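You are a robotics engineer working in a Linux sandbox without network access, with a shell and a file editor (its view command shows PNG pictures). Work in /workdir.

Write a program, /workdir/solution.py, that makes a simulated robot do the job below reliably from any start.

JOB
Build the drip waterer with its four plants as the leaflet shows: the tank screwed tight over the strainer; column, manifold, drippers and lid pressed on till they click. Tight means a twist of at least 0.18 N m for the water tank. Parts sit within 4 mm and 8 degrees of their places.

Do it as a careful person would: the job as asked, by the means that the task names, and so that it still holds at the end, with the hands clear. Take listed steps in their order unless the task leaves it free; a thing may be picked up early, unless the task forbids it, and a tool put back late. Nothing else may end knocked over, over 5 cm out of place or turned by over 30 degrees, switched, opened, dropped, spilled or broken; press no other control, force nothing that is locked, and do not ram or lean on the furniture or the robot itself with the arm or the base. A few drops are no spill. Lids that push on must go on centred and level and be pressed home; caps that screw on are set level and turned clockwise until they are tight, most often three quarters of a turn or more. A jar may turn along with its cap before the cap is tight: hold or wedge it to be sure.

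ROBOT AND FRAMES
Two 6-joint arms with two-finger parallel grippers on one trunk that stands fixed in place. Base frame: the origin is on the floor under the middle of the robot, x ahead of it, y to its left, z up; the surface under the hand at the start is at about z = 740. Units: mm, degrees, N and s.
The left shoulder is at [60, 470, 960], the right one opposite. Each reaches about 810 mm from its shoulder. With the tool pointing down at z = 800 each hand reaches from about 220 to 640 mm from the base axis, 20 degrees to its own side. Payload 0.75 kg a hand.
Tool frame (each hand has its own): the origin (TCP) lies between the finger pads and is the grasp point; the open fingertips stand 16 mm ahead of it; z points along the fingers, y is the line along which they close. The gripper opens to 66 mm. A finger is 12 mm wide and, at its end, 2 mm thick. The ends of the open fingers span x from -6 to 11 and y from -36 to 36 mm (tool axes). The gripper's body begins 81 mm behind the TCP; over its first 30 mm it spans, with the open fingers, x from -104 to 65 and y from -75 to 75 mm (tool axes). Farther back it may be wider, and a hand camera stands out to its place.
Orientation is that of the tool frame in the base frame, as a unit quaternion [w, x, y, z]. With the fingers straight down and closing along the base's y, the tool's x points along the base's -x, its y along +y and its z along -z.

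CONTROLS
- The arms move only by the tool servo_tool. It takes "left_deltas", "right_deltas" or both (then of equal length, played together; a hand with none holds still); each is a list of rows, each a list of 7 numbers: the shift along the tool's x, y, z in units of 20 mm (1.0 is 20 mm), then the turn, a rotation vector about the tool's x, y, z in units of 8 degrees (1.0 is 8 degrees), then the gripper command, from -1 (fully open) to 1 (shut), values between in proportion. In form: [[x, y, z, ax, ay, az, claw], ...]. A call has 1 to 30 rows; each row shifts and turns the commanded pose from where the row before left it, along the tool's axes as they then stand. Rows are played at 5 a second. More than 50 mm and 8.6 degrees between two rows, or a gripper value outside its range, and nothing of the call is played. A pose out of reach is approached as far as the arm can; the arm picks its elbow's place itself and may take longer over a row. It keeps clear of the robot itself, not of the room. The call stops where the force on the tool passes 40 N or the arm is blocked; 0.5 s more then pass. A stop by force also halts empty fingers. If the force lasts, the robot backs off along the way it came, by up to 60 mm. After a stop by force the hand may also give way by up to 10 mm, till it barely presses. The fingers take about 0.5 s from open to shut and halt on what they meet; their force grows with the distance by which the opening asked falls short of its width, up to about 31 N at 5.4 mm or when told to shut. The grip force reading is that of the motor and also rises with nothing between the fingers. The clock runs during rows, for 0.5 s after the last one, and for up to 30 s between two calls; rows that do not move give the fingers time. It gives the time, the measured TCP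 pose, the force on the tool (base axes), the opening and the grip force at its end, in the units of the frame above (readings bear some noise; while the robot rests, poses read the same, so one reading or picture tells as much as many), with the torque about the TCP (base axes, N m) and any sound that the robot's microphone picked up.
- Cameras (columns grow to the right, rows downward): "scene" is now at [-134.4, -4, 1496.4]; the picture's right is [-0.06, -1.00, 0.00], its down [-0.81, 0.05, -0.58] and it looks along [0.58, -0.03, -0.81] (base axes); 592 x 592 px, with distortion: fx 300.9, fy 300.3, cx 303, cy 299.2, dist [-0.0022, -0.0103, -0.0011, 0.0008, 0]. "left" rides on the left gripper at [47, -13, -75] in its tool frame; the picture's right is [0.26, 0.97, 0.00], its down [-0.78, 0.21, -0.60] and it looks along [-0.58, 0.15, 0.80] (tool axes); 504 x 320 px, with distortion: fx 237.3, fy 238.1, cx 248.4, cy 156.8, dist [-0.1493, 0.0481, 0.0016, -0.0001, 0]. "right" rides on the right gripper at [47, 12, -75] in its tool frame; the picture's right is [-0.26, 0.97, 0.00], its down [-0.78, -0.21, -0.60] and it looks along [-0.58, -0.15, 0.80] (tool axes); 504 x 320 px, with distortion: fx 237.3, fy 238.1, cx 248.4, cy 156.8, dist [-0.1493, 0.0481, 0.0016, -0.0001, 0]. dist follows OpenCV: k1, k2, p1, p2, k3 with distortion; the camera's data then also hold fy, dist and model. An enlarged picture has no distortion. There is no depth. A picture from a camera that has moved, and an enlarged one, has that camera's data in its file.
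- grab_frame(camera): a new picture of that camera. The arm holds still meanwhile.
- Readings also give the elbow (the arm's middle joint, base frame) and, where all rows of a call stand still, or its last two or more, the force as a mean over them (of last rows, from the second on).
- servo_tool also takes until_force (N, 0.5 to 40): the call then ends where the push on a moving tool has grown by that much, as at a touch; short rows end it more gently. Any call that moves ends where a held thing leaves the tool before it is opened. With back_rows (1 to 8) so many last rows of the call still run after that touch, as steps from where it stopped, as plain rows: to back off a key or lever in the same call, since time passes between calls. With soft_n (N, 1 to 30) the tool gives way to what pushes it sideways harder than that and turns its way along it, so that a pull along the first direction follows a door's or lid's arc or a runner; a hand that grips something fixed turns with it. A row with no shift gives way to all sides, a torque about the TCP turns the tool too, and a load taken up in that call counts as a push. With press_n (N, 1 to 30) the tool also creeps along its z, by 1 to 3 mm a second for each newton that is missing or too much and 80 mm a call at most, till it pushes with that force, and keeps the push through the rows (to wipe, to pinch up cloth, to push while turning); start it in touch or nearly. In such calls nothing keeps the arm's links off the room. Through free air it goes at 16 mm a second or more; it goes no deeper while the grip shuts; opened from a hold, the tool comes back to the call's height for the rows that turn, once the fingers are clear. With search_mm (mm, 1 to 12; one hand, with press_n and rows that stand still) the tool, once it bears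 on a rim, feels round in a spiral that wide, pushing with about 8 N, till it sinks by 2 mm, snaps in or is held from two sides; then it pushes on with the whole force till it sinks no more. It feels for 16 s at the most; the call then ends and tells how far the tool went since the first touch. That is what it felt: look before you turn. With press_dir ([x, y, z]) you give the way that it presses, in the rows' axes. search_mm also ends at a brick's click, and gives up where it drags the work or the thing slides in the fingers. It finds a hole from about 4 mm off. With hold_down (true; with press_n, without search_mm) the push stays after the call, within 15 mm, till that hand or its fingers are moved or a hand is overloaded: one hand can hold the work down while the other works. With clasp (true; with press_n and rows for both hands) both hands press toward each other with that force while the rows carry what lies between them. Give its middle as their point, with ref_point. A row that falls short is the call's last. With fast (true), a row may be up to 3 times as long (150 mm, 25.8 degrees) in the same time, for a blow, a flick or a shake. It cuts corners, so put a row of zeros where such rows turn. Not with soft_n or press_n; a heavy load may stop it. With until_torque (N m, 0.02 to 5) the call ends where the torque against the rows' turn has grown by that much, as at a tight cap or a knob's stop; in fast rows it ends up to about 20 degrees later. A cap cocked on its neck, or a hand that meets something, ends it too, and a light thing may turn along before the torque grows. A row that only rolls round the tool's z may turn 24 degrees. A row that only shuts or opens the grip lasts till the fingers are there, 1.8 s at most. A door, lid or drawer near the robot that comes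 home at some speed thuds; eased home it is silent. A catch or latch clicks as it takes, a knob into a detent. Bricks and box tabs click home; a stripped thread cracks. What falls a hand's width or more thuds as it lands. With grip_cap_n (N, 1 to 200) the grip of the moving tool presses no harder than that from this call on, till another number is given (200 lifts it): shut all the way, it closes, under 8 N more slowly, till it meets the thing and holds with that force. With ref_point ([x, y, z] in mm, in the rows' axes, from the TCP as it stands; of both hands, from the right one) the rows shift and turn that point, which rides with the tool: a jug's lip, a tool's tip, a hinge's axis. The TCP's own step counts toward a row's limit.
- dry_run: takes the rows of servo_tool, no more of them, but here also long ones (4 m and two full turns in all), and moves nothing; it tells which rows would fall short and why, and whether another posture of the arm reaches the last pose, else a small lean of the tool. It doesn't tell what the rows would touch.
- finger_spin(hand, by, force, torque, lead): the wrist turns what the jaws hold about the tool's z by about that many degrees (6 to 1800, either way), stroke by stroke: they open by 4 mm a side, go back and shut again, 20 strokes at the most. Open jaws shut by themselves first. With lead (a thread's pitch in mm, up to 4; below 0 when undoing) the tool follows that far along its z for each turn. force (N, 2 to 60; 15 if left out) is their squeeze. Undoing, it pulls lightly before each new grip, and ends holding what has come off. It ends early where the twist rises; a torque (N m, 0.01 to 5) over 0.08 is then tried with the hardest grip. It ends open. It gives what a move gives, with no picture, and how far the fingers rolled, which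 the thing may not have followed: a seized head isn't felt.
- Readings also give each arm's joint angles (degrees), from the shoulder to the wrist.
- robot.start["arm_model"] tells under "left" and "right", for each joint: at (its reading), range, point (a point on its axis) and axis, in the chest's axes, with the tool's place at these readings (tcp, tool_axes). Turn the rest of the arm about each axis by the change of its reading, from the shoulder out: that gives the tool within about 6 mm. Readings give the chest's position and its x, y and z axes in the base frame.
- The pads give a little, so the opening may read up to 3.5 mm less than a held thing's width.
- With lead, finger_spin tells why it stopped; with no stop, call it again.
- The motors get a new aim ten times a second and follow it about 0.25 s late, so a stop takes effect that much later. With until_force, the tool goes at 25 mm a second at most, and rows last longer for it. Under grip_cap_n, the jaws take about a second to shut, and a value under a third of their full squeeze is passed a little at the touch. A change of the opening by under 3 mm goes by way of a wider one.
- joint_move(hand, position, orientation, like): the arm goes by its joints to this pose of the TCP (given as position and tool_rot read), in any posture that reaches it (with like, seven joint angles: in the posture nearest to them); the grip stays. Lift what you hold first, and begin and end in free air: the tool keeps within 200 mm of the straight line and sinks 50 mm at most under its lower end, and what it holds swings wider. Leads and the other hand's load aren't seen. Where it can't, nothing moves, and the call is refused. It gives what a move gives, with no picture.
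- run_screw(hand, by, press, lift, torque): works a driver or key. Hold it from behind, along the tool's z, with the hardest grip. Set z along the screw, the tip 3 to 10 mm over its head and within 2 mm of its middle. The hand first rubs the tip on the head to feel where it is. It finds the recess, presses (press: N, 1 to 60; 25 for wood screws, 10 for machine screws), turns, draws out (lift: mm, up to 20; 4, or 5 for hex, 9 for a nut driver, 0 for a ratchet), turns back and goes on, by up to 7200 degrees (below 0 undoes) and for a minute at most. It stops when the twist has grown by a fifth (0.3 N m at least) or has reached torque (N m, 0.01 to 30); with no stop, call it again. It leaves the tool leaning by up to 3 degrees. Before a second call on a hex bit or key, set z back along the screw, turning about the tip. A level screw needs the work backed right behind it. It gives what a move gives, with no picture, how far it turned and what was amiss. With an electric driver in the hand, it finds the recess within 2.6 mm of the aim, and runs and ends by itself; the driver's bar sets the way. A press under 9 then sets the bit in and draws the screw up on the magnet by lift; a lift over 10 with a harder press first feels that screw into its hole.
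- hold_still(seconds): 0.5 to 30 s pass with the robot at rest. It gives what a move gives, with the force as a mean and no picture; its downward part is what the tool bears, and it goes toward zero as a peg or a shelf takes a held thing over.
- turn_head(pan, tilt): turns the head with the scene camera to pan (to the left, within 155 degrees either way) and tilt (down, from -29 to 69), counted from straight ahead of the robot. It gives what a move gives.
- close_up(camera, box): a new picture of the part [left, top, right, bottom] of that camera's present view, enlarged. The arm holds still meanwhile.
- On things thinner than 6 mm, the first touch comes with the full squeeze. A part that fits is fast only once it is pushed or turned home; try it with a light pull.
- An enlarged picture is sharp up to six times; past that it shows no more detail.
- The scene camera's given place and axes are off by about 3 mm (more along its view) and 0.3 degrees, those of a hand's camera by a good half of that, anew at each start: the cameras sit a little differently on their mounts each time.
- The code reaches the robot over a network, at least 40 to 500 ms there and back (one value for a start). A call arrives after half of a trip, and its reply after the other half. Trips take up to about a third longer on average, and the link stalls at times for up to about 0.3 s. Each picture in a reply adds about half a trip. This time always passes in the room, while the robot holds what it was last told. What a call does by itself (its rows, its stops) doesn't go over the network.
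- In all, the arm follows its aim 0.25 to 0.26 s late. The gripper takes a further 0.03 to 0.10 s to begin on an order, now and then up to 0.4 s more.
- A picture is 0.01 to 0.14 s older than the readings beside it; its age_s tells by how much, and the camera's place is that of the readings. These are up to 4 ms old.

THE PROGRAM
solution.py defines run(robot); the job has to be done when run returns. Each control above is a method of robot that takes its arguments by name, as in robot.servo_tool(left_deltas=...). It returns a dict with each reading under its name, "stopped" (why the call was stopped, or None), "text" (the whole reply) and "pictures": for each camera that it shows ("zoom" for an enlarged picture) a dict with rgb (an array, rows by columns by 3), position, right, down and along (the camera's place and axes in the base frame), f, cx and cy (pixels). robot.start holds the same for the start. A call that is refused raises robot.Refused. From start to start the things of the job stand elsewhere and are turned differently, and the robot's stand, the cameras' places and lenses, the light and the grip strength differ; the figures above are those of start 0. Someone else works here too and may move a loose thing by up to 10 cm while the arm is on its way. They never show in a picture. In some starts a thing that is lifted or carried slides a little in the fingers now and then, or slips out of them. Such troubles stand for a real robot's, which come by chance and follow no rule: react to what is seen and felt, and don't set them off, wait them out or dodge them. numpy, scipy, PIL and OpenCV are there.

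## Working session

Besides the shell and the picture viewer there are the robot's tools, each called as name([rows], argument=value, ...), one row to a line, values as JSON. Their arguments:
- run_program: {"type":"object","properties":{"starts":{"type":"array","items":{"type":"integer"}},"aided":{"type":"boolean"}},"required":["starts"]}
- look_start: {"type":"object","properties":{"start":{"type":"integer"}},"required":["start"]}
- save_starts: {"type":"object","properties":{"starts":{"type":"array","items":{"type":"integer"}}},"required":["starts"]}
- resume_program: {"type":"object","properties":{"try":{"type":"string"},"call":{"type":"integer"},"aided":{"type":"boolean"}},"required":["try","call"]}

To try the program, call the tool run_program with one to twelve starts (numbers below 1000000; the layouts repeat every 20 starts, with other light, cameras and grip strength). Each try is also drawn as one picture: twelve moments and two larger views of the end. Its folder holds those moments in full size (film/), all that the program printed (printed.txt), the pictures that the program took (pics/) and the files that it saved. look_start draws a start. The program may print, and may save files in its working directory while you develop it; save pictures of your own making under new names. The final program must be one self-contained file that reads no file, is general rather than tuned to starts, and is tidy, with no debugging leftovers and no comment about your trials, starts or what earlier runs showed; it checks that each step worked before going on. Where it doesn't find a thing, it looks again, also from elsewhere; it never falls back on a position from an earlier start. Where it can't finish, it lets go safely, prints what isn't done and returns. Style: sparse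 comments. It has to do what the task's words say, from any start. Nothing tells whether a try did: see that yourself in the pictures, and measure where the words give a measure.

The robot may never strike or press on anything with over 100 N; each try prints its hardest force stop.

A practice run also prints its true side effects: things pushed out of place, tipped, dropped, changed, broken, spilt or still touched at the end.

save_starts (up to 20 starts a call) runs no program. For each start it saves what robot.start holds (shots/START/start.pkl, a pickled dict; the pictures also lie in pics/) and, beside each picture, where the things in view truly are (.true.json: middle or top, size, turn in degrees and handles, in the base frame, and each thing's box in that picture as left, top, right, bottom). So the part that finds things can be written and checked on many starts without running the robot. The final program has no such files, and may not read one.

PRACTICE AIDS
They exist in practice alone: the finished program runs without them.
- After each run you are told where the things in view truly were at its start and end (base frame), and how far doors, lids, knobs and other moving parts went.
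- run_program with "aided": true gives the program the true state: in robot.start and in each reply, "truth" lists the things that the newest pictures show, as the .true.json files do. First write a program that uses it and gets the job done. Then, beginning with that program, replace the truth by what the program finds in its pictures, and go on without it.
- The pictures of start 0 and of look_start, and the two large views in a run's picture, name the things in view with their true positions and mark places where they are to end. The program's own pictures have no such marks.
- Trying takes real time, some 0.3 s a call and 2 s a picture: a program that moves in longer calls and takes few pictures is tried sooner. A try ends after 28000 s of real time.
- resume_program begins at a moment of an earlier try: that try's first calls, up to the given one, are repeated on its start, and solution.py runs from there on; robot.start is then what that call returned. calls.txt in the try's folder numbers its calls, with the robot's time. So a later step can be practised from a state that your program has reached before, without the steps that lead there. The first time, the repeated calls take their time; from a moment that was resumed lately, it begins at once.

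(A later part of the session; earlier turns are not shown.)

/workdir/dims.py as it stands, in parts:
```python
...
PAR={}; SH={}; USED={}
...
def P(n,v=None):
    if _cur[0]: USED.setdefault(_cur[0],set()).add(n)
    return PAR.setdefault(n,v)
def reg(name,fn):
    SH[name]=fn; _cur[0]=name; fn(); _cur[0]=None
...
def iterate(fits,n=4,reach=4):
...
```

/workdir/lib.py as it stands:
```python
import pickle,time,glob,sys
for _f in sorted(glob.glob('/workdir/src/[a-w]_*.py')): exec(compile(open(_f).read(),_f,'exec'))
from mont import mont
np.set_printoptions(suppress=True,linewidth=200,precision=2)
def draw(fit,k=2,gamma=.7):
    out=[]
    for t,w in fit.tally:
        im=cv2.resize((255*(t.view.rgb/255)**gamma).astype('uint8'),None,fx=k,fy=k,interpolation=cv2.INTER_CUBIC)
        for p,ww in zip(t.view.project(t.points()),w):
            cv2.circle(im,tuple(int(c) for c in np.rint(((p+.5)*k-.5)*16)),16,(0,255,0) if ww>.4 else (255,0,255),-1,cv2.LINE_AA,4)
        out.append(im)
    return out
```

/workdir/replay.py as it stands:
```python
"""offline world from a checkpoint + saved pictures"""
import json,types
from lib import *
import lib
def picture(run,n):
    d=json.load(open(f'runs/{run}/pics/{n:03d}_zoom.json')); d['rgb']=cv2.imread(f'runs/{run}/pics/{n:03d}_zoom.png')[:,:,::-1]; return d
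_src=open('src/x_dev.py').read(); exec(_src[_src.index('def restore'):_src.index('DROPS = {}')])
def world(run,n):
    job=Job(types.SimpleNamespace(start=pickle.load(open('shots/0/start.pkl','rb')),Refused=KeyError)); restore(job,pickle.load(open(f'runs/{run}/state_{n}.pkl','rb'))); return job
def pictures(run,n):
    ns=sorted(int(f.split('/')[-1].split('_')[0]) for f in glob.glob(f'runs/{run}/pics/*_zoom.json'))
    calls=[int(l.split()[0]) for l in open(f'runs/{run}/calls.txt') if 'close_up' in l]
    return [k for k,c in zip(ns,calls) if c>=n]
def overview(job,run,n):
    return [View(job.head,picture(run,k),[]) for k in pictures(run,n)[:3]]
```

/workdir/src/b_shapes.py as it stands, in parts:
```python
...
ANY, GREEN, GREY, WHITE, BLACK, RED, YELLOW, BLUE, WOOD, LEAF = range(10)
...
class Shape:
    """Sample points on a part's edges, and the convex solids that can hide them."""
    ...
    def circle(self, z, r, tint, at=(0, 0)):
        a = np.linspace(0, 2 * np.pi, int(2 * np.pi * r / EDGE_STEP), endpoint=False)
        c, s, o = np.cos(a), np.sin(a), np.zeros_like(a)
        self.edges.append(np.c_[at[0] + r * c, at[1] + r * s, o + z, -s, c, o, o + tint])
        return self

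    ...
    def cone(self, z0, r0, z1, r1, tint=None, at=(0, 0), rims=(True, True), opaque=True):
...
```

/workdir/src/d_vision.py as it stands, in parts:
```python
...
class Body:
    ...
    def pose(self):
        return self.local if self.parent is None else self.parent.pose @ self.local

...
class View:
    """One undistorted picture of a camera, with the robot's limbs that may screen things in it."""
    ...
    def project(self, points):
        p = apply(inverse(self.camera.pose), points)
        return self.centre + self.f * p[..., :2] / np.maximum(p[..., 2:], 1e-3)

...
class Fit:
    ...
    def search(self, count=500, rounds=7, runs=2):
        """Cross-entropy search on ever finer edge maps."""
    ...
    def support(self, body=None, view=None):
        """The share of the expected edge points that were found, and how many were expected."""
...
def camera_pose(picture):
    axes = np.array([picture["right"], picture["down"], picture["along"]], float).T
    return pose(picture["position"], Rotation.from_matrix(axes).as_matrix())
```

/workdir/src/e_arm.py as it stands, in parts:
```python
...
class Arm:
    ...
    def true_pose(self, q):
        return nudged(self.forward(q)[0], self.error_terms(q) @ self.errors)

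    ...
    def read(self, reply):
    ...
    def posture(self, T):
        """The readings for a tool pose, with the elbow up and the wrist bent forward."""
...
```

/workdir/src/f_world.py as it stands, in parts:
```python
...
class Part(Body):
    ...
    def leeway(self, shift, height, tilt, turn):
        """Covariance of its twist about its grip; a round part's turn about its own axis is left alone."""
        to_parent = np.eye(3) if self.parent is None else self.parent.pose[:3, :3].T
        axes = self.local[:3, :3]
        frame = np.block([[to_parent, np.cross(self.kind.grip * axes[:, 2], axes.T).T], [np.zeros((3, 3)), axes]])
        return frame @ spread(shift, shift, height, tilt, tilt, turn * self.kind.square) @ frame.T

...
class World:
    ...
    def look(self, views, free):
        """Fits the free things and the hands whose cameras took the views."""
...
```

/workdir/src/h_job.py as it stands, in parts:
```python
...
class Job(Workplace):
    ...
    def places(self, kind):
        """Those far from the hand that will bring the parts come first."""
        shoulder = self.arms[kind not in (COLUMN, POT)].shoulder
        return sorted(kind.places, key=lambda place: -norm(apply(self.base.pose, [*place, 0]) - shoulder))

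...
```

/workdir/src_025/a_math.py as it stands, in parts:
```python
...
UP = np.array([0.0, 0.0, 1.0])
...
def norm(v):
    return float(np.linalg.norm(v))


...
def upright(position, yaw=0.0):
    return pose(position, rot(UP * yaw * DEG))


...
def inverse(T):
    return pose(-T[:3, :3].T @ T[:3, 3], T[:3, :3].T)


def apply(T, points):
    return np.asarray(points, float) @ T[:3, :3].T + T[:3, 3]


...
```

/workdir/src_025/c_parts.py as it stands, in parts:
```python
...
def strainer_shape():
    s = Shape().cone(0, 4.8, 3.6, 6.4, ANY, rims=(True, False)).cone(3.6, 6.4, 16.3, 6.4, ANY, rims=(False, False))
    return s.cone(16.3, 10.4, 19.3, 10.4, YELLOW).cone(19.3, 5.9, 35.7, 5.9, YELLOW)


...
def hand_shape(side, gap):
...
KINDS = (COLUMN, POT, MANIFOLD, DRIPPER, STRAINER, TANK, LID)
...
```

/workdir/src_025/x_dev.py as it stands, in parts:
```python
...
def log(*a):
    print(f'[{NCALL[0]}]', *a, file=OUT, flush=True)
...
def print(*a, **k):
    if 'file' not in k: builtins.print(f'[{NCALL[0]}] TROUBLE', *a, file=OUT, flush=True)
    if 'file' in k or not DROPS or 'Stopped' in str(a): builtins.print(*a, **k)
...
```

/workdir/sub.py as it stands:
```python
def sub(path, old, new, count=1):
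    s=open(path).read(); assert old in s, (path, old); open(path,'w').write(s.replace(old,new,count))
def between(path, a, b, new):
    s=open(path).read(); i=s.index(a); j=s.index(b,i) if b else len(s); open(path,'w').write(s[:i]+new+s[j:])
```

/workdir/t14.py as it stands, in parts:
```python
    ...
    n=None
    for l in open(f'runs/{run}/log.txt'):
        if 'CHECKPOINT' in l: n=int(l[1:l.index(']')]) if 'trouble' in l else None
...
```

View /workdir/v/a.jpg

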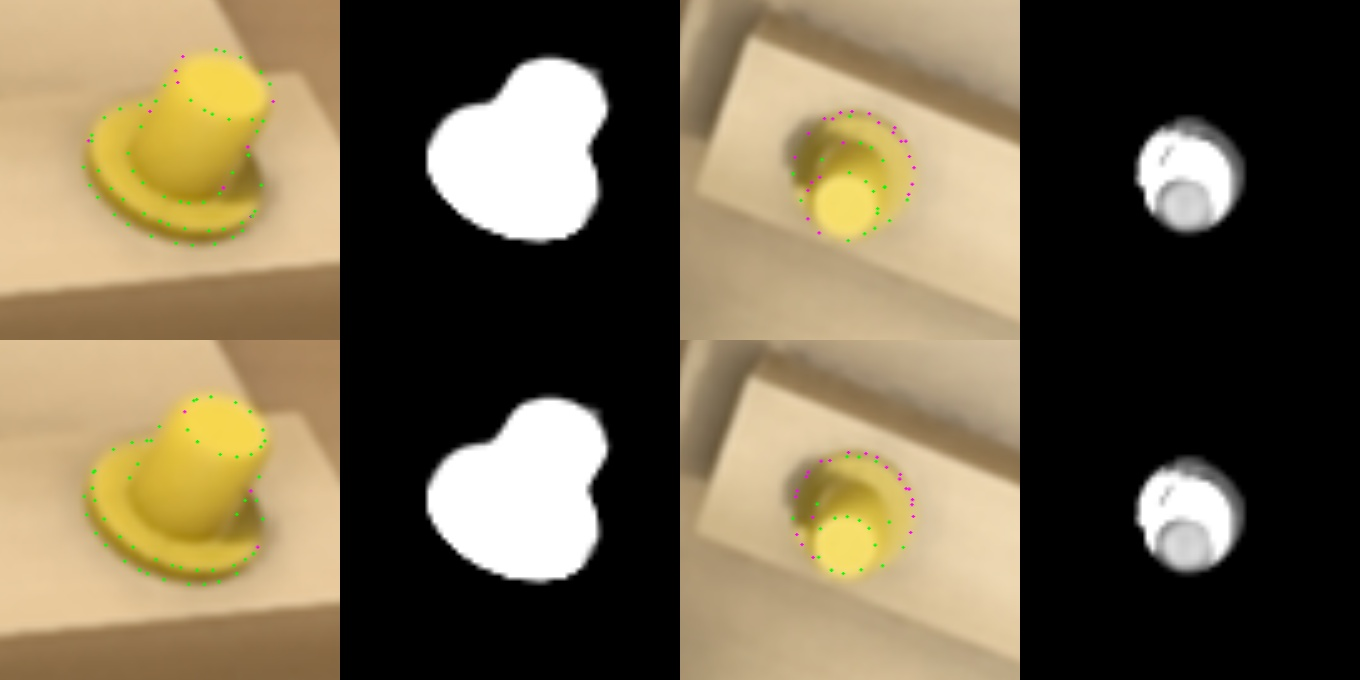

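```bash
cd /workdir && for r in 025_start24 025_start26 025_start28; do grep -E 'FIT.*strainer' runs/$r/log.txt | sed 's/  */ /g' | cut -c1-170 | head -7; done; cat dims.py
```

```text
[432] FIT72 0.4s right:0.75 scene:0.79 | strainer[ 0.2 -0.1 0.1][-0. -0.1 0. ](0.70/55,0.73/90) right hand[-0.3 -0.2 0.3][-0.1 -0. -0. ]
[434] FIT73 0.2s right:0.78 | strainer[-0.2 0.2 0. ][ 0. 0. -0.](0.60/79) right hand[-0.2 0.3 0.2][ 0. 0. -0.1]
[436] FIT74 0.2s right:0.74 | strainer[-0.1 -0.2 0.1][-0. 0. -0.](0.55/77) right hand[-0.1 0.1 -0.2][-0. 0. 0.]
[447] FIT84 0.2s right:0.80 scene:0.51 | strainer[ 0.1 0. -0. ][-0. 0. 0.](0.76/55,0.00/0) right hand[0.3 0.1 0.1][ 0. 0. -0.1]
[449] FIT85 0.1s right:0.77 | strainer[-0.2 0.1 0. ][-0. 0. 0.](0.55/82) right hand[ 0.2 -0. -0.1][-0. 0.1 -0.1]
[451] FIT86 0.1s right:0.73 | strainer[-0. -0.1 0.1][ 0. 0. -0.](0.45/75) right hand[ 0. 0.1 -0.1][-0.1 -0. -0.3]
[446] FIT84 0.2s right:0.78 scene:0.64 | strainer[ 0. -0.1 -0. ][0. 0. 0.](0.78/54,0.00/0) right hand[-0.7 0. -0.2][ 0. 0. -0.]
[448] FIT85 0.1s right:0.79 | strainer[-0.1 0.2 -0. ][ 0. -0. -0.](0.61/79) right hand[-0.3 0.2 0.1][-0.1 0.1 0. ]
[450] FIT86 0.1s right:0.75 | strainer[0. 0. 0.1][ 0. 0. -0.](0.51/80) right hand[-0.1 0.4 0.1][-0. 0. -0.1]
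"""generic dimension fitter: SH name->shape fn using P(); body.name keyed"""
from lib import *
from scipy.spatial import cKDTree
PAR={}; SH={}; USED={}
_cur=[None]
def P(n,v=None):
    if _cur[0]: USED.setdefault(_cur[0],set()).add(n)
    return PAR.setdefault(n,v)
def reg(name,fn):
    SH[name]=fn; _cur[0]=name; fn(); _cur[0]=None
def undist(p):
    if 'dist' not in p: return p
    K=np.array([[p['f'],0,p['cx']],[0,p['fy'],p['cy']],[0,0,1]]); K2=K.copy(); K2[1,1]=p['f']
    return {**p,'rgb':cv2.undistort(p['rgb'],K,np.array(p['dist']),None,K2)}
def dim_system(fits,reach=4):
    names=list(PAR); n=len(names); A=np.zeros((n,n)); b=np.zeros(n); pert={}
    eye=np.array([100.,30,50])
    for nm,fn in SH.items():
        s0=fn().samples(eye)
        for i,k in enumerate(names):
            if k not in USED[nm]: continue
            for eps in (1e-5,-1e-5):
                v=PAR[k]; PAR[k]=v+eps; sh=fn(); PAR[k]=v
                if len(sh.samples(eye))==len(s0): pert.setdefault(nm,[]).append((i,eps,sh)); break
    for f in fits:
        m=f.root.shape[1]; H=np.zeros((m+n,m+n)); g=np.zeros(m+n); H[:m,:m]=np.eye(m); g[:m]=-f.x
        for t in f.traces():
            px,nr,rate=t.linearise(f.free); off,tr=t.view.nearest_edges(px,nr,t.tints,reach); w=tr*np.maximum(1-(off/(reach+.5))**2,0)**2
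            J=np.zeros((len(px),m+n)); J[:,:m]=np.einsum('ni,nij->nj',nr,rate)@f.root
            for k,body in enumerate(t.bodies):
                sel=np.flatnonzero(t.owner==k)
                if not len(sel) or body.name not in pert: continue
                e=apply(inverse(body.pose),t.view.camera.at); s0=body.shape.samples(e); idx=cKDTree(s0[:,:6]).query(t.rows[sel,:6])[1]
                for i,eps,sh in pert[body.name]:
                    s1=sh.samples(e)
                    if len(s1)==len(s0): J[sel,m+i]=((t.view.project(apply(body.pose,s1[idx,:3]))-t.view.project(apply(body.pose,s0[idx,:3])))*nr[sel]).sum(1)/eps
            H+=J.T@(J*w[:,None]); g+=J.T@(w*off)
        X=np.linalg.solve(H[:m,:m],np.c_[H[:m,m:],g[:m]]); A+=H[m:,m:]-H[m:,:m]@X[:,:-1]; b+=g[m:]-H[m:,:m]@X[:,-1]
    A+=np.eye(n)*2
    d=np.linalg.solve(A,b); sd=np.sqrt(np.diag(np.linalg.inv(A)))
    for k,x in zip(names,d): PAR[k]+=float(x)
    return dict(zip(names,sd))
def iterate(fits,n=4,reach=4):
    for it in range(n):
        sd=dim_system(fits,reach if it<n-1 else 2.5)
        new={k:fn() for k,fn in SH.items()}
        for f in fits:
            for v,bs in f.sights:
                for b in bs:
                    if b.name in new: b.shape=new[b.name]
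            f.refine(f.x,(3,2))
    print(' '.join(f'{k}={PAR[k]:.2f}'+('?' if sd[k]>.15 else '') for k in sorted(PAR)))
SHAPES={k.name:k.shape for k in KINDS}; SHAPES['base']=base_shape()
def load_fit(path,search=True):
    d=pickle.load(open(path,'rb')); B={}; free={}; boards=iter(BOARDS); gaps=dict(zip(('left hand','right hand'),d['gaps']))
    for i,name,T,par,cov in d['bodies']:
        sh=next(boards)[0] if name=='board' else hand_shape(name.split()[0],round(gaps[name])) if 'hand' in name else SH[name]() if name in SH else SHAPES.get(name)
        B[i]=Body(name,sh,T)
        if 'hand' in name: B[i].halo=.5
        if cov is not None: free[B[i]]=cov
    for i,name,T,par,cov in d['bodies']: B[i].parent=B.get(par)
    byname={b.name:b for b in B.values()}
    views=[View(byname[c],{**p,'rgb':cv2.imdecode(p['rgb'],1)},[]) for c,p in d['views']]
    for v,(c,p) in zip(views,d['views']): v.raw=cv2.imdecode(p['rgb'],1)
    things=[b for b in B.values() if b.shape and 'hand' not in b.name]
    f=Fit([(v,things) for v in views],free,[b for b in B.values() if b.shape],search)
    for v in views: v.blurred={}; v.oriented=v.tints=None
    return f
def crop(f,body,at,r,size=400):
    out=[]
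    for v,_ in f.sights:
        c=v.project(apply(body.pose,at)); k=size/2/(v.f*r/norm(apply(body.pose,at)-v.camera.at))
        up=unit(v.project(apply(body.pose,at)+UP)-c); A=k*np.array([[-up[1],up[0]],[-up[0],-up[1]]])
        out.append((255*(cv2.warpAffine(v.raw,np.c_[A,size/2-A@c],(size,size),flags=cv2.INTER_CUBIC)/255)**.55).astype('uint8'))
    return out
```

```bash
cd /workdir && cat > t17.py <<'EOF'
from replay import *
import re
rows=[]
for run in ('025_start24','025_start26','025_start28'):
    L=open(f'runs/{run}/log.txt').read()
    calls=[int(m) for m in re.findall(r'\[(\d+)\] INSPECT strainer',L)]; print(run,calls)
    for c in calls: print([l[:230] for l in re.sub(' +',' ',L).split('\n') if l.startswith(f'[{c}] FIT') or l.startswith(f'[{c}] INSP')])
    ns=pictures(run,calls[1]-1)[:2]
    rows.append(np.concatenate([cv2.resize(picture(run,k)['rgb'][::-1,::-1],(756,480),interpolation=cv2.INTER_CUBIC) for k in ns],1))
cv2.imwrite('v/a.jpg',np.concatenate(rows)[:,:,::-1])
EOF
python t17.py
```

```text
025_start24 [442, 449, 466]
['[442] FIT75 1.1s right:0.71 left:0.73 scene:0.62 | base[-0. -0. 0.][ 0. 0. -0.1](0.00/0,0.75/176,0.60/739) crown[ 0. -0. 0.][0. 0. 0.1] left hand[ 0.1 -0.1 0.3][ 0.1 -0. 0. ] right hand[ 0.1 -0.1 -0.2][ 0.1 -0. -0. ]', '[442] INSPECT strainer [ 0.9 -4.2 37.9][ 0.8 0.7 -0.2] inhand [ 0.8 -0.4 -0.9][-0.6 0.5 0.6] crown [-0.7 0.4 0. ][ 0. 0. -0.2] t 747.9']
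['[449] FIT76 0.5s right:0.70 left:0.73 | base[0. 0.1 0. ][ 0. 0. -0.2](0.00/0,0.75/173) crown[ 0.1 -0.1 0. ][0. 0. 0.2] left hand[-0.2 0.1 0.1][ 0.1 -0. 0. ] right hand[0.3 0.3 0.1][ 0. 0. -0.]', '[449] INSPECT strainer [ 0.1 -0.2 22.9][-0.5 0.4 -0.4] inhand [ 1. -0.4 -1.2][-0.6 1.1 0.6] crown [-0.6 0.4 0. ][ 0. 0. -0.] t 758.0']
['[466] FIT77 0.9s right:0.72 left:0.72 scene:0.60 | base[-0.1 -0.1 0. ][0. 0. 0.1](0.00/0,0.72/174,0.64/734) crown[-0. -0. 0.][ 0. 0. -0.1] left hand[-0.2 -0.1 0.1][ 0. -0. 0.] right hand[-0.3 0. -0.1][ 0. 0.1 -0. ]', '[466] INSPECT strainer [-0.1 0.6 0.6][-0.1 0.4 -0. ] inhand crown [-0.7 0.4 0. ][ 0. 0. -0.1] t 779.3']
025_start26 [462, 469, 485]
['[462] FIT87 0.9s right:0.67 left:0.70 scene:0.71 | base[0.1 0. 0. ][0. 0. 0.](0.00/0,0.80/177,0.73/754) crown[-0.1 0. 0. ][ 0. 0. -0.1] left hand[-0.7 -0.1 -0.2][ 0. -0.1 0. ] right hand[-0.2 -0.3 -0. ][-0.1 -0.1 0. ]', '[462] INSPECT strainer [-3.2 -1.7 35.2][-0.2 0.4 0.3] inhand [ 1.4 -0.3 -1.1][-0.1 0.5 0.1] crown [-0.6 0.2 0. ][0. 0. 0.1] t 893.8']
['[469] FIT88 0.6s right:0.63 left:0.70 | base[ 0.2 -0.2 0. ][0. 0. 0.1](0.00/0,0.76/182) crown[0.2 0.1 0. ][0. 0. 0.] left hand[-0. -0.2 0.2][ 0. -0. 0.1] right hand[ 0.3 0. -0.1][ 0.1 -0. 0. ]', '[469] INSPECT strainer [ 0. -0. 21.9][0.3 0.2 0.6] inhand [ 1.6 -0.3 -1.2][-0.1 0.7 0.1] crown [-0.5 0.3 0. ][0. 0. 0.2] t 904.6']
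['[485] FIT89 1.2s right:0.70 left:0.71 scene:0.73 | base[-0.2 0.2 0. ][ 0. 0. -0.1](0.00/0,0.78/178,0.75/753) crown[-0.2 -0.1 0. ][ 0. 0. -0.] left hand[-0.4 -0. -0.1][ 0.1 -0.1 -0. ] right hand[ 0. -0. 0.][-0. -0. -0.]', '[485] INSPECT strainer [-0.5 0.5 0.6][-0. -0. 0.] inhand crown [-0.6 0.2 0. ][0. 0. 0.1] t 925.9']
025_start28 [461, 468, 488]
['[461] FIT87 1.1s right:0.63 left:0.72 scene:0.71 | base[-0. -0. 0.][ 0. 0. -0.](0.00/0,0.72/177,0.75/740) crown[ 0. -0. 0.][0. 0. 0.1] left hand[-0.3 -0.4 0.2][ 0.1 -0. 0.2] right hand[0.2 0.1 0.2][ 0.1 -0.1 -0. ]', '[461] INSPECT strainer [ 1.9 -2.8 35.5][ 0.1 0.1 -0.5] inhand [-0.6 -0.2 -0.8][-0.3 0.2 0.3] crown [-0.7 0.2 0. ][ 0. 0. -0.3] t 949.5']
['[468] FIT88 0.6s right:0.62 left:0.72 | base[0.2 0.2 0. ][ 0. 0. -0.1](0.00/0,0.71/177) crown[0. 0.1 0. ][0. 0. 0.3] left hand[-0. 0.1 0.2][ 0. -0. 0.1] right hand[ 0.4 -0.1 -0.5][-0.1 0.1 0.1]', '[468] INSPECT strainer [ 0.4 -1. 22.6][-0.4 0.3 -0. ] inhand [-0.5 -0.2 -1. ][-0.4 0.5 0.4] crown [-0.7 0.2 0. ][ 0. 0. -0.1] t 961.9']
['[488] FIT89 1.1s right:0.66 left:0.72 scene:0.72 | base[-0.2 -0.2 0. ][0. 0. 0.1](0.00/0,0.71/177,0.75/740) crown[-0. -0.1 0. ][ 0. 0. -0.3] left hand[-0.2 -0.2 -0. ][ 0. -0. 0.1] right hand[-0.2 -0.2 0.2][-0. 0. 0.]', '[488] INSPECT strainer [-0. 0.4 0.5][ 0.2 1.1 -0. ] inhand crown [-0.8 0.2 0. ][ 0. 0. -0.3] t 992.5']
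```

View /workdir/v/a.jpg

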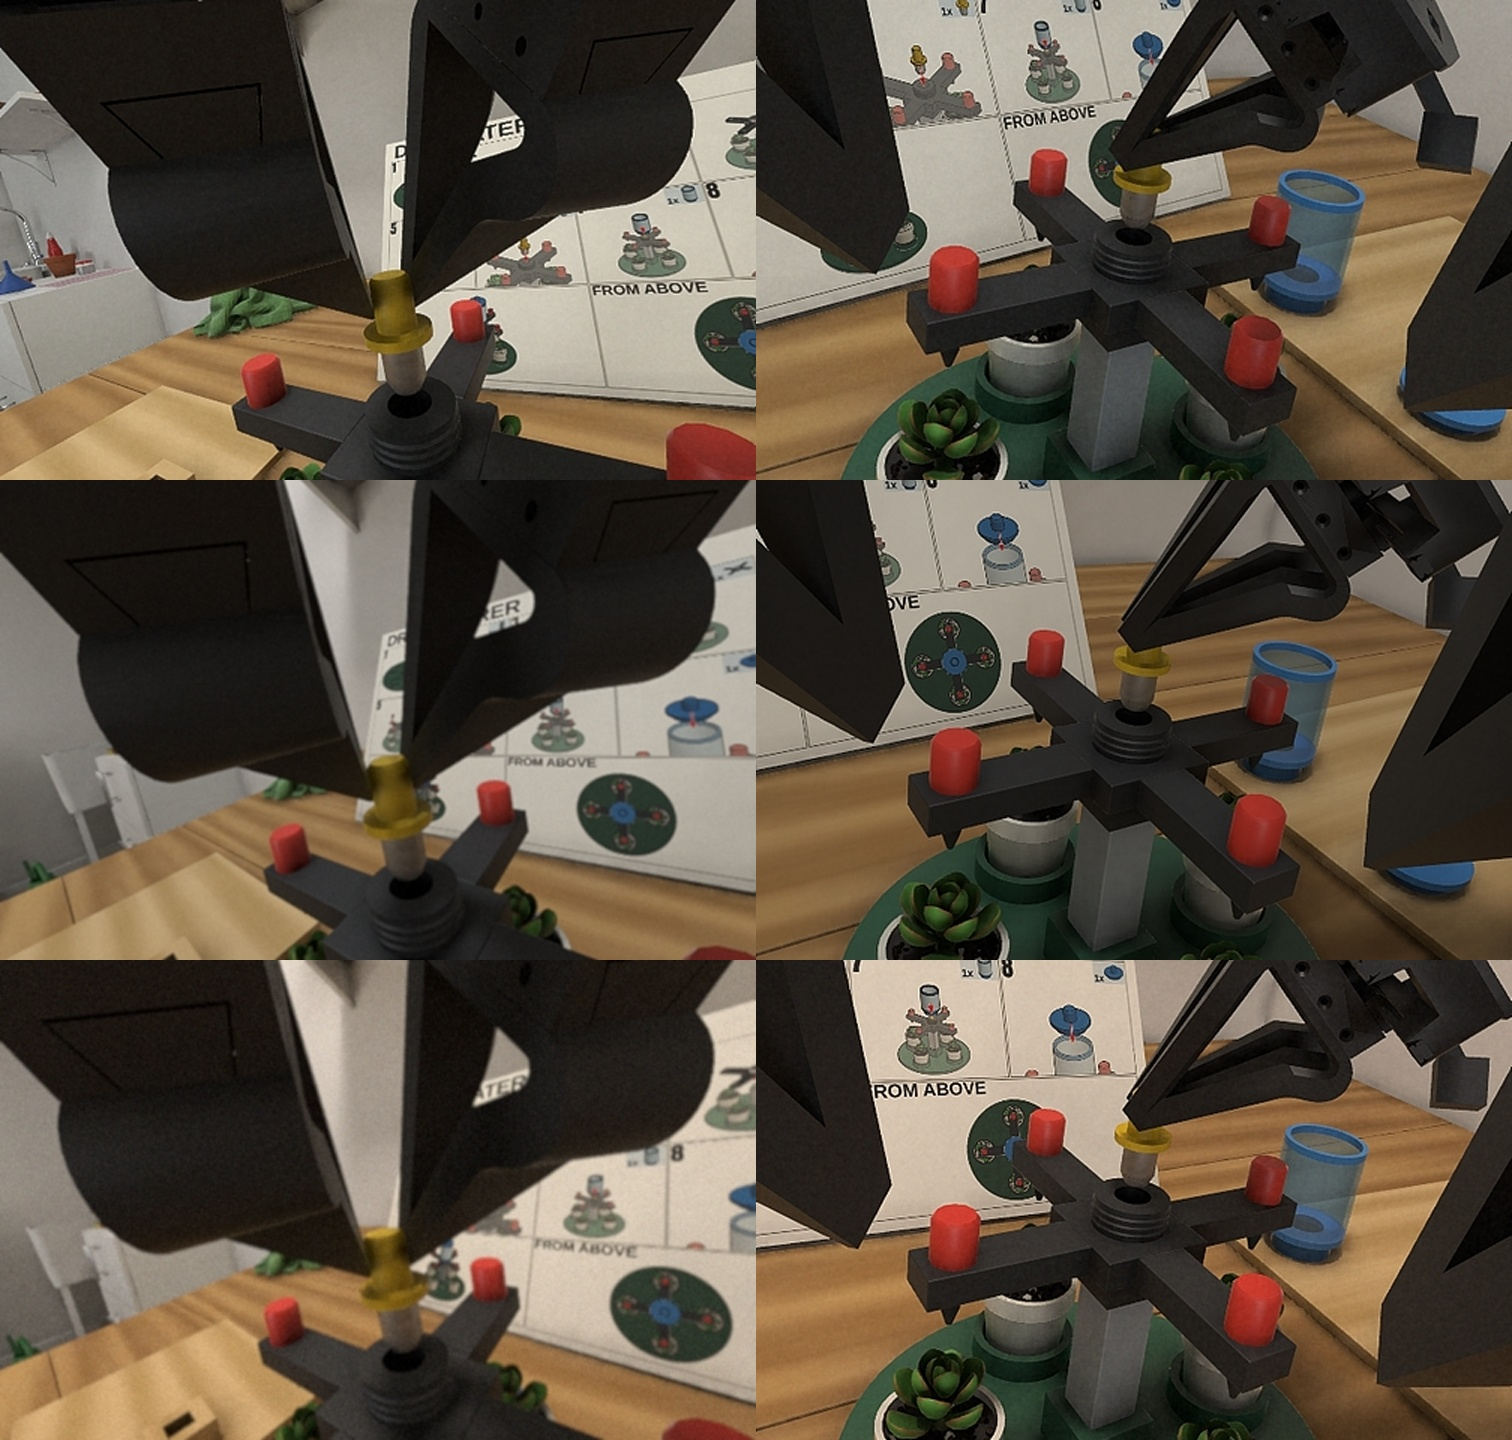

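```bash
cd /workdir && cat > t18.py <<'EOF'
from replay import *
from dims import P,reg,iterate,PAR,SH
import re
def sh():
    s=Shape().cone(0,P('r0',4.8),P('z1',3.6),P('r1',6.4),ANY,rims=(True,False)).cone(P('z1'),P('r1'),16.3,P('r1'),ANY,rims=(False,False))
    s.cone(16.3,P('rf',10.4),P('z3',19.3),P('rf'),YELLOW).cone(P('z3'),P('r3',6.4),P('z4',26.),P('r4',6.4),YELLOW,rims=(True,False))
    return s.cone(P('z4'),P('r5',5.6),P('z6',35.7)-1,P('r6',5.6),YELLOW,rims=(False,False)).circle(P('z6'),P('r7',4.9),YELLOW)
reg('strainer',sh)
st=pickle.load(open('shots/0/start.pkl','rb')); nominal=[a.camera.local for a in Job(types.SimpleNamespace(start=st,Refused=KeyError)).arms]
fits=[]; ims=[]; mids=[]
for run in ['025_start%d'%k for k in (24,26,27,28,29,30,31)]:
    L=open(f'runs/{run}/log.txt').read(); n=int(re.search(r'\[(\d+)\] CHECKPOINT strainer',L)[1])
    calls=[int(m) for m in re.findall(r'\[(\d+)\] INSPECT strainer',L)]
    for c,h,back in ((calls[1],22,1),(calls[-1],0.5,2)):
        j=world(run,n); part=[p for p in j.parts if p.name=='strainer'][0]; part.shape=sh(); part.parent=j.crown; part.local=upright(UP*(117.7+h)); V=[]
        for k,side in zip(pictures(run,c-back)[:2],(1,0)):
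            a=j.arms[side]; pic=picture(run,k); a.q=a.posture(camera_pose(pic)@inverse(nominal[side])); a.hand.local=a.true_pose(a.q); a.hand.shape=hand_shape(a.side,66 if side==0 else 11 if h>5 else 25)
            V.append(View(a.camera,pic,[b.hand for b in j.arms]))
        f=j.look(V,{part:part.leeway(2,2,2,0)}); fits.append(f); mids.append(part); print(run,h,part.local[:3,3],['%.2f/%d'%f.support(part,v) for v in V])
iterate(fits,5,3)
for f,part in zip(fits,mids): print(part.local[:3,3],['%.2f/%d'%f.support(part,v) for v,_ in f.sights])
for f,part in list(zip(fits,mids))[:4]:
    for (v,_),im in zip(f.sights,draw(f,4)):
        c=(v.project(apply(part.pose,UP*18))*4).astype(int); ims.append(np.pad(im,((220,220),(180,180),(0,0)))[c[1]:c[1]+440,c[0]:c[0]+360][::-1,::-1])
cv2.imwrite('v/a.jpg',np.concatenate([np.concatenate(ims[:4],1),np.concatenate(ims[4:],1)])[:,:,::-1])
EOF
python t18.py
```

```text
025_start24 22 [  0.27  -0.14 140.59] ['0.69/73', '0.71/58']
025_start24 0.5 [  0.3    0.7  118.47] ['0.75/84', '0.82/63']
025_start26 22 [  0.09  -0.04 139.58] ['0.66/74', '0.71/60']
025_start26 0.5 [ -0.36   0.62 118.42] ['0.70/83', '0.88/63']
025_start27 22 [  0.23  -0.17 139.54] ['0.63/71', '0.58/60']
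025_start27 0.5 [  0.33   0.4  118.56] ['0.71/82', '0.70/63']
025_start28 22 [  0.56  -1.05 140.21] ['0.58/69', '0.77/59']
025_start28 0.5 [  0.6    0.19 118.29] ['0.65/81', '0.82/62']
025_start29 22 [  0.26  -0.22 139.76] ['0.69/71', '0.66/58']
025_start29 0.5 [  0.55   0.53 118.41] ['0.75/79', '0.75/63']
025_start30 22 [  0.38   0.23 138.51] ['0.60/68', '0.56/59']
025_start30 0.5 [  0.16   0.57 118.47] ['0.70/81', '0.79/63']
025_start31 22 [ -0.12   0.51 139.94] ['0.74/72', '0.68/60']
025_start31 0.5 [  0.06   0.72 118.52] ['0.78/83', '0.85/63']
r0=5.15 r1=6.44 r3=6.10 r4=6.10 r5=6.17 r6=6.08 r7=5.01 rf=10.42 z1=4.02? z3=19.29 z4=26.00? z6=35.72
[  0.41  -0.12 140.66] ['0.72/71', '0.78/57']
[  0.25   0.68 118.36] ['0.81/81', '0.94/61']
[  0.21   0.1  139.61] ['0.62/75', '0.77/58']
[ -0.45   0.62 118.37] ['0.83/80', '0.96/61']
[  0.35  -0.17 139.6 ] ['0.65/71', '0.67/57']
[  0.2    0.38 118.43] ['0.77/80', '0.91/61']
[  0.62  -0.93 140.24] ['0.58/67', '0.77/58']
[  0.58   0.18 118.24] ['0.80/79', '0.97/61']
[  0.39  -0.16 139.78] ['0.67/69', '0.69/57']
[  0.45   0.52 118.3 ] ['0.82/79', '0.90/61']
[  0.48   0.29 138.54] ['0.56/70', '0.59/60']
[  0.13   0.65 118.41] ['0.81/80', '0.89/61']
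[  0.05   0.51 139.99] ['0.73/72', '0.74/59']
[ -0.04   0.69 118.43] ['0.83/81', '0.94/61']
```

View /workdir/v/a.jpg

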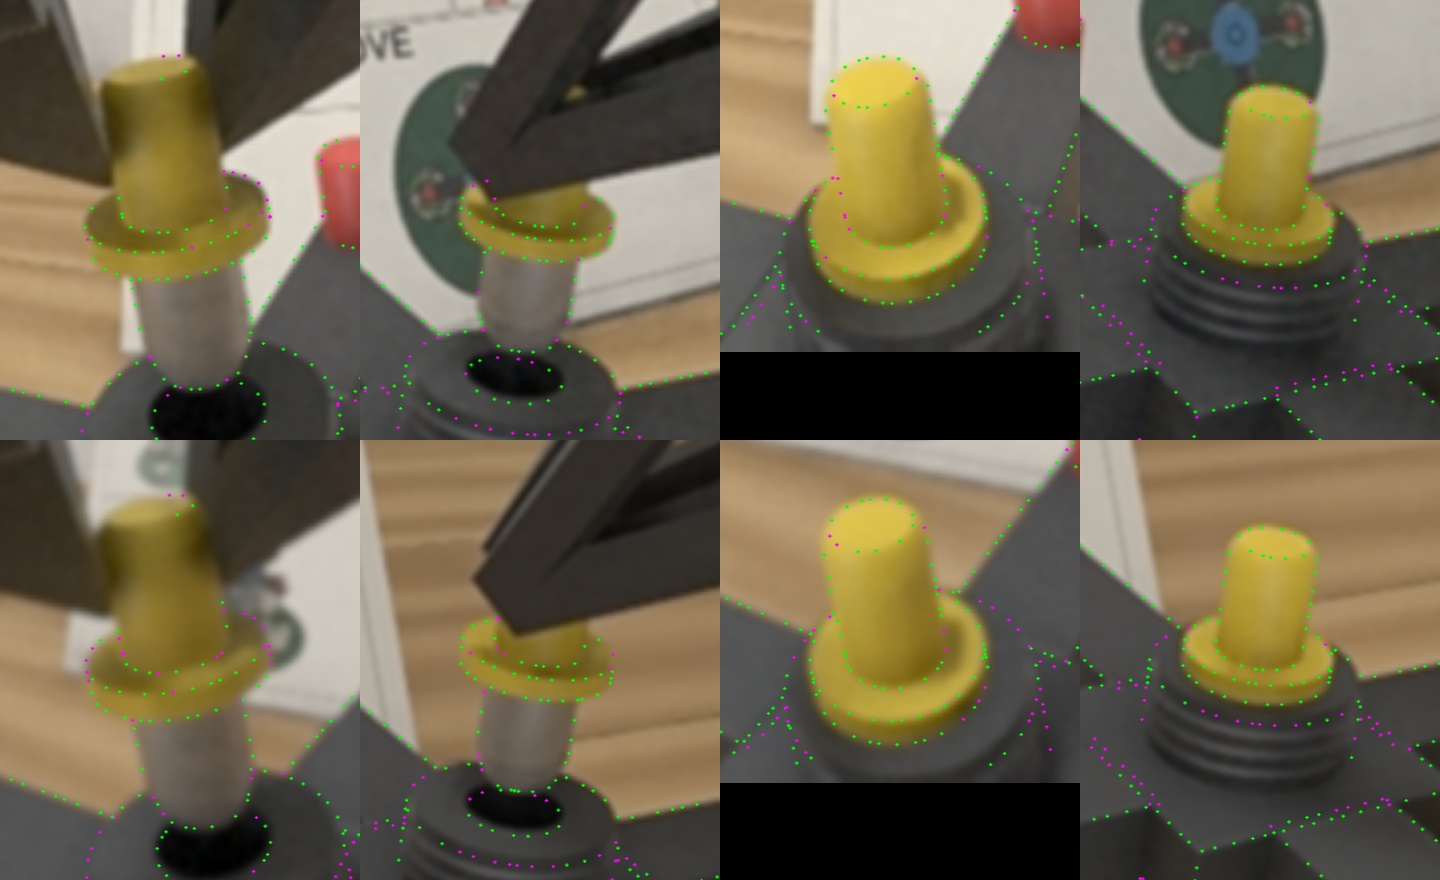

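```bash
cd /workdir && cat > /tmp/e2.py <<'EOF'
from sub import *
between('src/c_parts.py', "def strainer_shape():", "def tank_shape", '''def strainer_shape():
    s = Shape().cone(0, 5.1, 4, 6.4, WHITE, rims=(True, False)).cone(4, 6.4, 16.3, 6.4, WHITE, rims=(False, False))
    s.cone(16.3, 10.4, 19.3, 10.4, YELLOW).cone(19.3, 6.1, 34.7, 6.1, YELLOW, rims=(True, False))
    return s.circle(35.7, 5, YELLOW)


''')
EOF
PYTHONPATH=. python /tmp/e2.py
python - <<'EOF'
s=open('/workdir/t18.py').read()
i=s.index('def sh():'); j=s.index("st=pickle")
s=s[:i]+'''def sh():
    s = Shape().cone(0, 1, 8, 3.2, BLACK, rims=(False, False)).cone(8, 3.2, 26, 3.2, BLACK, rims=(False, False))
    return s.cone(P('z0',26.), P('r0',7.2), P('z1',42.)-1, P('r1',7.2), RED, rims=(True,False)).circle(P('z1'),P('r2',6.5),RED)
reg('dripper',sh)
'''+s[j:]
s=s.replace("part.shape=sh();","[setattr(p,'shape',sh()) for p in j.parts if p.name=='dripper'];").replace("f.support(part,v)","f.support([b for b in f.sights[0][1] if b.name=='dripper'][1],v)")
open('/workdir/t19.py','w').write(s)
EOF
python t19.py | cut -c1-80; python t16.py 025_start25 311 strainer 1 | tail -13;  python t16.py 025_start25 436 strainer 1 | tail -1
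```

```text
025_start24 22 [  0.39  -0.06 140.68] ['0.22/24', '0.68/32']
025_start24 0.5 [  0.25   0.67 118.4 ] ['0.00/0', '0.66/32']
025_start26 22 [  0.27  -0.02 139.66] ['0.00/0', '0.46/45']
025_start26 0.5 [ -0.45   0.6  118.38] ['0.00/0', '0.45/46']
025_start27 22 [  0.36  -0.14 139.6 ] ['0.70/30', '0.66/43']
025_start27 0.5 [  0.24   0.35 118.44] ['0.67/28', '0.64/43']
025_start28 22 [  0.69  -0.99 140.29] ['0.04/8', '0.67/35']
025_start28 0.5 [  0.58   0.15 118.22] ['0.00/0', '0.66/35']
025_start29 22 [  0.56  -0.44 139.7 ] ['0.16/35', '0.70/35']
025_start29 0.5 [  0.46   0.53 118.29] ['0.17/13', '0.66/35']
025_start30 22 [  0.61   0.23 138.59] ['0.76/28', '0.55/42']
025_start30 0.5 [  0.14   0.64 118.43] ['0.73/29', '0.52/42']
025_start31 22 [  0.     0.51 140.04] ['0.17/28', '0.72/35']
025_start31 0.5 [ -0.02   0.63 118.46] ['0.05/8', '0.71/35']
r0=7.82 r1=7.79 r2=6.77 z0=26.44 z1=42.79
[  0.4   -0.13 140.81] ['0.80/27', '0.83/38']
[  0.21   0.66 118.46] ['0.95/5', '0.83/38']
[  0.14   0.08 139.8 ] ['0.00/0', '0.82/50']
[ -0.48   0.58 118.46] ['0.00/0', '0.81/50']
[  0.35  -0.2  139.75] ['0.88/35', '0.81/47']
[  0.21   0.31 118.53] ['0.91/33', '0.86/47']
[  0.66  -0.93 140.39] ['0.82/13', '0.81/39']
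[  0.55   0.18 118.34] ['0.00/0', '0.78/39']
[  0.46  -0.41 139.81] ['0.66/37', '0.77/40']
[  0.43   0.42 118.41] ['0.80/16', '0.73/40']
[  0.5    0.27 138.69] ['0.82/29', '0.90/47']
[  0.09   0.64 118.51] ['0.84/29', '0.89/47']
[ -0.03   0.44 140.17] ['0.71/30', '0.78/38']
[ -0.11   0.62 118.54] ['0.94/11', '0.79/40']
45.6 [ 428.4 -452.   778.5] 1 ['0.93/55', '0.53/44']
26.9 [ 428.2 -451.8  778.5] 179 ['0.74/54', '0.26/41']
36.7 [ 428.7 -452.1  778.4] 1 ['0.87/51', '0.53/37']
30.4 [ 428.3 -451.9  778.5] 180 ['0.75/53', '0.34/42']
28.6 [ 428.8 -452.2  778.2] 1 ['0.86/47', '0.49/37']
28.9 [ 428.3 -451.9  778.4] 180 ['0.73/54', '0.33/41']
4.5 [ 432.1 -448.4  766.7] 9 ['0.34/16', '0.85/9']
1.3 [ 431.8 -448.4  767.1] 172 ['0.19/15', '0.45/11']
39.4 [ 428.4 -452.   778.3] 2 ['0.93/53', '0.54/40']
27.3 [ 428.1 -451.8  778.5] 179 ['0.74/54', '0.27/41']
5.4 [ 434.8 -449.6  767.4] 10 ['0.24/16', '0.90/10']
2.7 [ 436.  -454.2  770.5] 166 ['0.56/17', '0.23/13']
True [ 428.44 -451.98  778.49] 0.616590949637968
True [ 428.36 -451.92  778.79] 0.8050735067441418
```

```bash
cd /workdir && cat > t20.py <<'EOF'
from replay import *
from dims import P,reg,iterate,PAR,SH
import re
def dripper():
    s = Shape().cone(0, P('dr_tip',1.), P('dz_tip',8.), P('dr_stem',3.2), BLACK, rims=(False, False)).cone(P('dz_tip'), P('dr_stem'), 26, P('dr_stem'), BLACK, rims=(False, False))
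    return s.cone(26, P('dr0',7.8), P('dz1',42.3)-1, P('dr0'), RED, rims=(True,False)).circle(P('dz1'),P('dr2',6.8),RED)
def lid():
    s = Shape().cone(0, P('lr0',19.5), P('lz1',5.), P('lr1',23.5), BLUE, rims=(True, False)).cone(P('lz1'), P('lr1'), 8.7, P('lr1'), BLUE, rims=(False, False))
    s.cone(8.7, P('lr2',27.4), P('lz3',12.8), P('lr3',27.4), BLUE).cone(P('lz3'), P('lr4',8.9), P('lz5',28.2)-1, P('lr4'), BLUE, rims=(True,False))
    return s.circle(P('lz5'),P('lr5',8.2),BLUE)
def tank():
    s = Shape().cone(0, P('tr0',20.3), 13.4, P('tr0'), BLUE, rims=(True, False)).cone(13.4, P('tr1',27.), P('tz2',17.9), P('tr1'), BLUE)
    s.circle(P('tz2'), P('tr2',12.3), BLUE).circle(P('tz4',80.), P('tr3',23.7), BLUE)
    s.cone(P('tz3',74.7), P('tr4',26.9), P('tz4'), P('tr4'), BLUE, opaque=False)
    return s.cone(P('tz2'), P('tr5',26.9), P('tz3'), P('tr5'), ANY, rims=(False, False), opaque=False)
name=sys.argv[1]; reg(name,globals()[name]); kind=[k for k in KINDS if k.name==name][0]
st=pickle.load(open('shots/0/start.pkl','rb')); nominal=[a.camera.local for a in Job(types.SimpleNamespace(start=st,Refused=KeyError)).arms]
fits=[]; ims=[]; mids=[]; before=[]
for run in ['025_start%d'%k for k in (24,26,27,28,29,30,31)]+['024_start%d'%k for k in (18,19,20)]:
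    L=open(f'runs/{run}/log.txt').read(); m=re.search(r'\[(\d+)\] CHECKPOINT '+name,L); n=int(m[1]); L=L[m.end():].split('CHECKPOINT')[0]
    rows=re.findall(r'\[(\d+)\] FIT\d+ \S+ (.*?)\|.*\n\[\d+\] INSPECT \w+ \[(.*?)\]',L)
    for (c,views,off),held in ((rows[0],1),(rows[1],1),(rows[-1],0)):
        j=world(run,n); part=min([p for p in j.parts if p.name==name],key=lambda p:norm(p.at-j.arms[1].shoulder)); part.parent=j.crown; part.local=upright(np.r_[j.places(kind)[0],kind.seat]+apply(inverse(pose(0,j.crown.pose[:3,:3])),np.array(off.split(),float))); V=[]
        for k,side in zip(pictures(run,int(c)-len(views.split())+1)[:2],(1,0)):
            a=j.arms[side]; pic=picture(run,k); a.q=a.posture(camera_pose(pic)@inverse(nominal[side])); a.hand.local=a.true_pose(a.q); a.hand.shape=hand_shape(a.side,66 if side==0 else round(kind.width-1 if held else min(kind.width+14,66)))
            V.append(View(a.camera,pic,[b.hand for b in j.arms]))
        f=j.look(V,{part:part.leeway(2,2,2,0)}); before.append(f.support(part)[0]); part.shape=SH[name](); fits.append(f); mids.append(part)
        for v in V: v.blurred={}; v.oriented=v.unclaimed=None
iterate(fits,5,3)
print(np.reshape(before,(-1,3)).T); print(np.reshape([f.support(p)[0] for f,p in zip(fits,mids)],(-1,3)).T); print('seat',np.array([p.local[2,3] for p in mids[2::3]]))
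EOF
for k in dripper lid tank; do python t20.py $k; done
python - <<'EOF'
import re,glob,collections,numpy as np
G=collections.defaultdict(list)
for f in glob.glob('/workdir/runs/02[45]_*/log.txt'):
    gap=None
    for l in open(f):
        m=re.search(r' mv .* gap ([\d.]+)',l)
        if m: gap=float(m[1])
        m=re.search(r'ALIGN (\w+)',l)
        if m: G[m[1]].append(gap)
for k,v in G.items(): print(k,np.percentile(v,[0,50,100]))
EOF
```

```text
dr0=7.75 dr2=6.61 dr_stem=3.32 dr_tip=1.05 dz1=42.44 dz_tip=7.01?
[[0.8  0.78 0.85 0.74 0.78 0.79 0.79 0.75 0.77 0.74]
 [0.79 0.67 0.75 0.68 0.74 0.74 0.74 0.71 0.72 0.75]
 [0.63 0.59 0.68 0.54 0.55 0.62 0.63 0.56 0.59 0.58]]
[[0.85 0.89 0.86 0.81 0.83 0.88 0.83 0.83 0.86 0.82]
 [0.84 0.8  0.83 0.83 0.79 0.84 0.8  0.82 0.8  0.87]
 [0.9  0.86 0.87 0.82 0.89 0.88 0.91 0.85 0.83 0.88]]
seat [96.53 96.51 96.78 96.53 96.62 96.58 96.65 96.64 96.62 96.52]
lr0=19.88 lr1=23.90? lr2=27.39 lr3=27.44 lr4=8.81 lr5=7.46 lz1=4.68? lz3=12.76 lz5=28.76
[[0.75 0.75 0.76 0.69 0.73 0.71 0.71 0.71 0.69 0.72]
 [0.77 0.72 0.81 0.76 0.77 0.74 0.77 0.75 0.72 0.77]
 [0.68 0.63 0.67 0.65 0.64 0.64 0.66 0.64 0.61 0.64]]
[[0.79 0.79 0.82 0.74 0.78 0.76 0.76 0.77 0.75 0.75]
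 [0.83 0.78 0.85 0.82 0.82 0.78 0.81 0.79 0.79 0.8 ]
 [0.76 0.74 0.73 0.74 0.73 0.74 0.76 0.72 0.66 0.73]]
seat [193.72 193.51 193.82 193.51 193.62 193.93 193.97 193.74 193.16 193.63]
tr0=20.20 tr1=26.85 tr2=12.26 tr3=23.57 tr4=26.67 tr5=26.85 tz2=17.91 tz3=74.63 tz4=79.78
[[0.67 0.7  0.73 0.61 0.67 0.75 0.71 0.66 0.65 0.64]
 [0.65 0.67 0.69 0.6  0.65 0.75 0.69 0.64 0.63 0.63]
 [0.81 0.78 0.77 0.74 0.76 0.77 0.77 0.7  0.74 0.78]]
[[0.68 0.7  0.74 0.62 0.68 0.8  0.71 0.68 0.68 0.64]
 [0.67 0.7  0.73 0.62 0.67 0.79 0.71 0.66 0.67 0.64]
 [0.83 0.82 0.8  0.78 0.8  0.8  0.8  0.74 0.76 0.81]]
seat [123.   123.08 123.39 122.9  122.91 123.29 123.18 122.27 123.08 123.02]
column [20.6  20.85 21.1 ]
pot [44.  44.4 44.8]
manifold [26.8  27.65 28.1 ]
dripper [14.2 14.5 14.8]
strainer [10.6 10.9 11.2]
tank [51.2 52.2 53.1]
lid [16.3 16.5 16.8]
```

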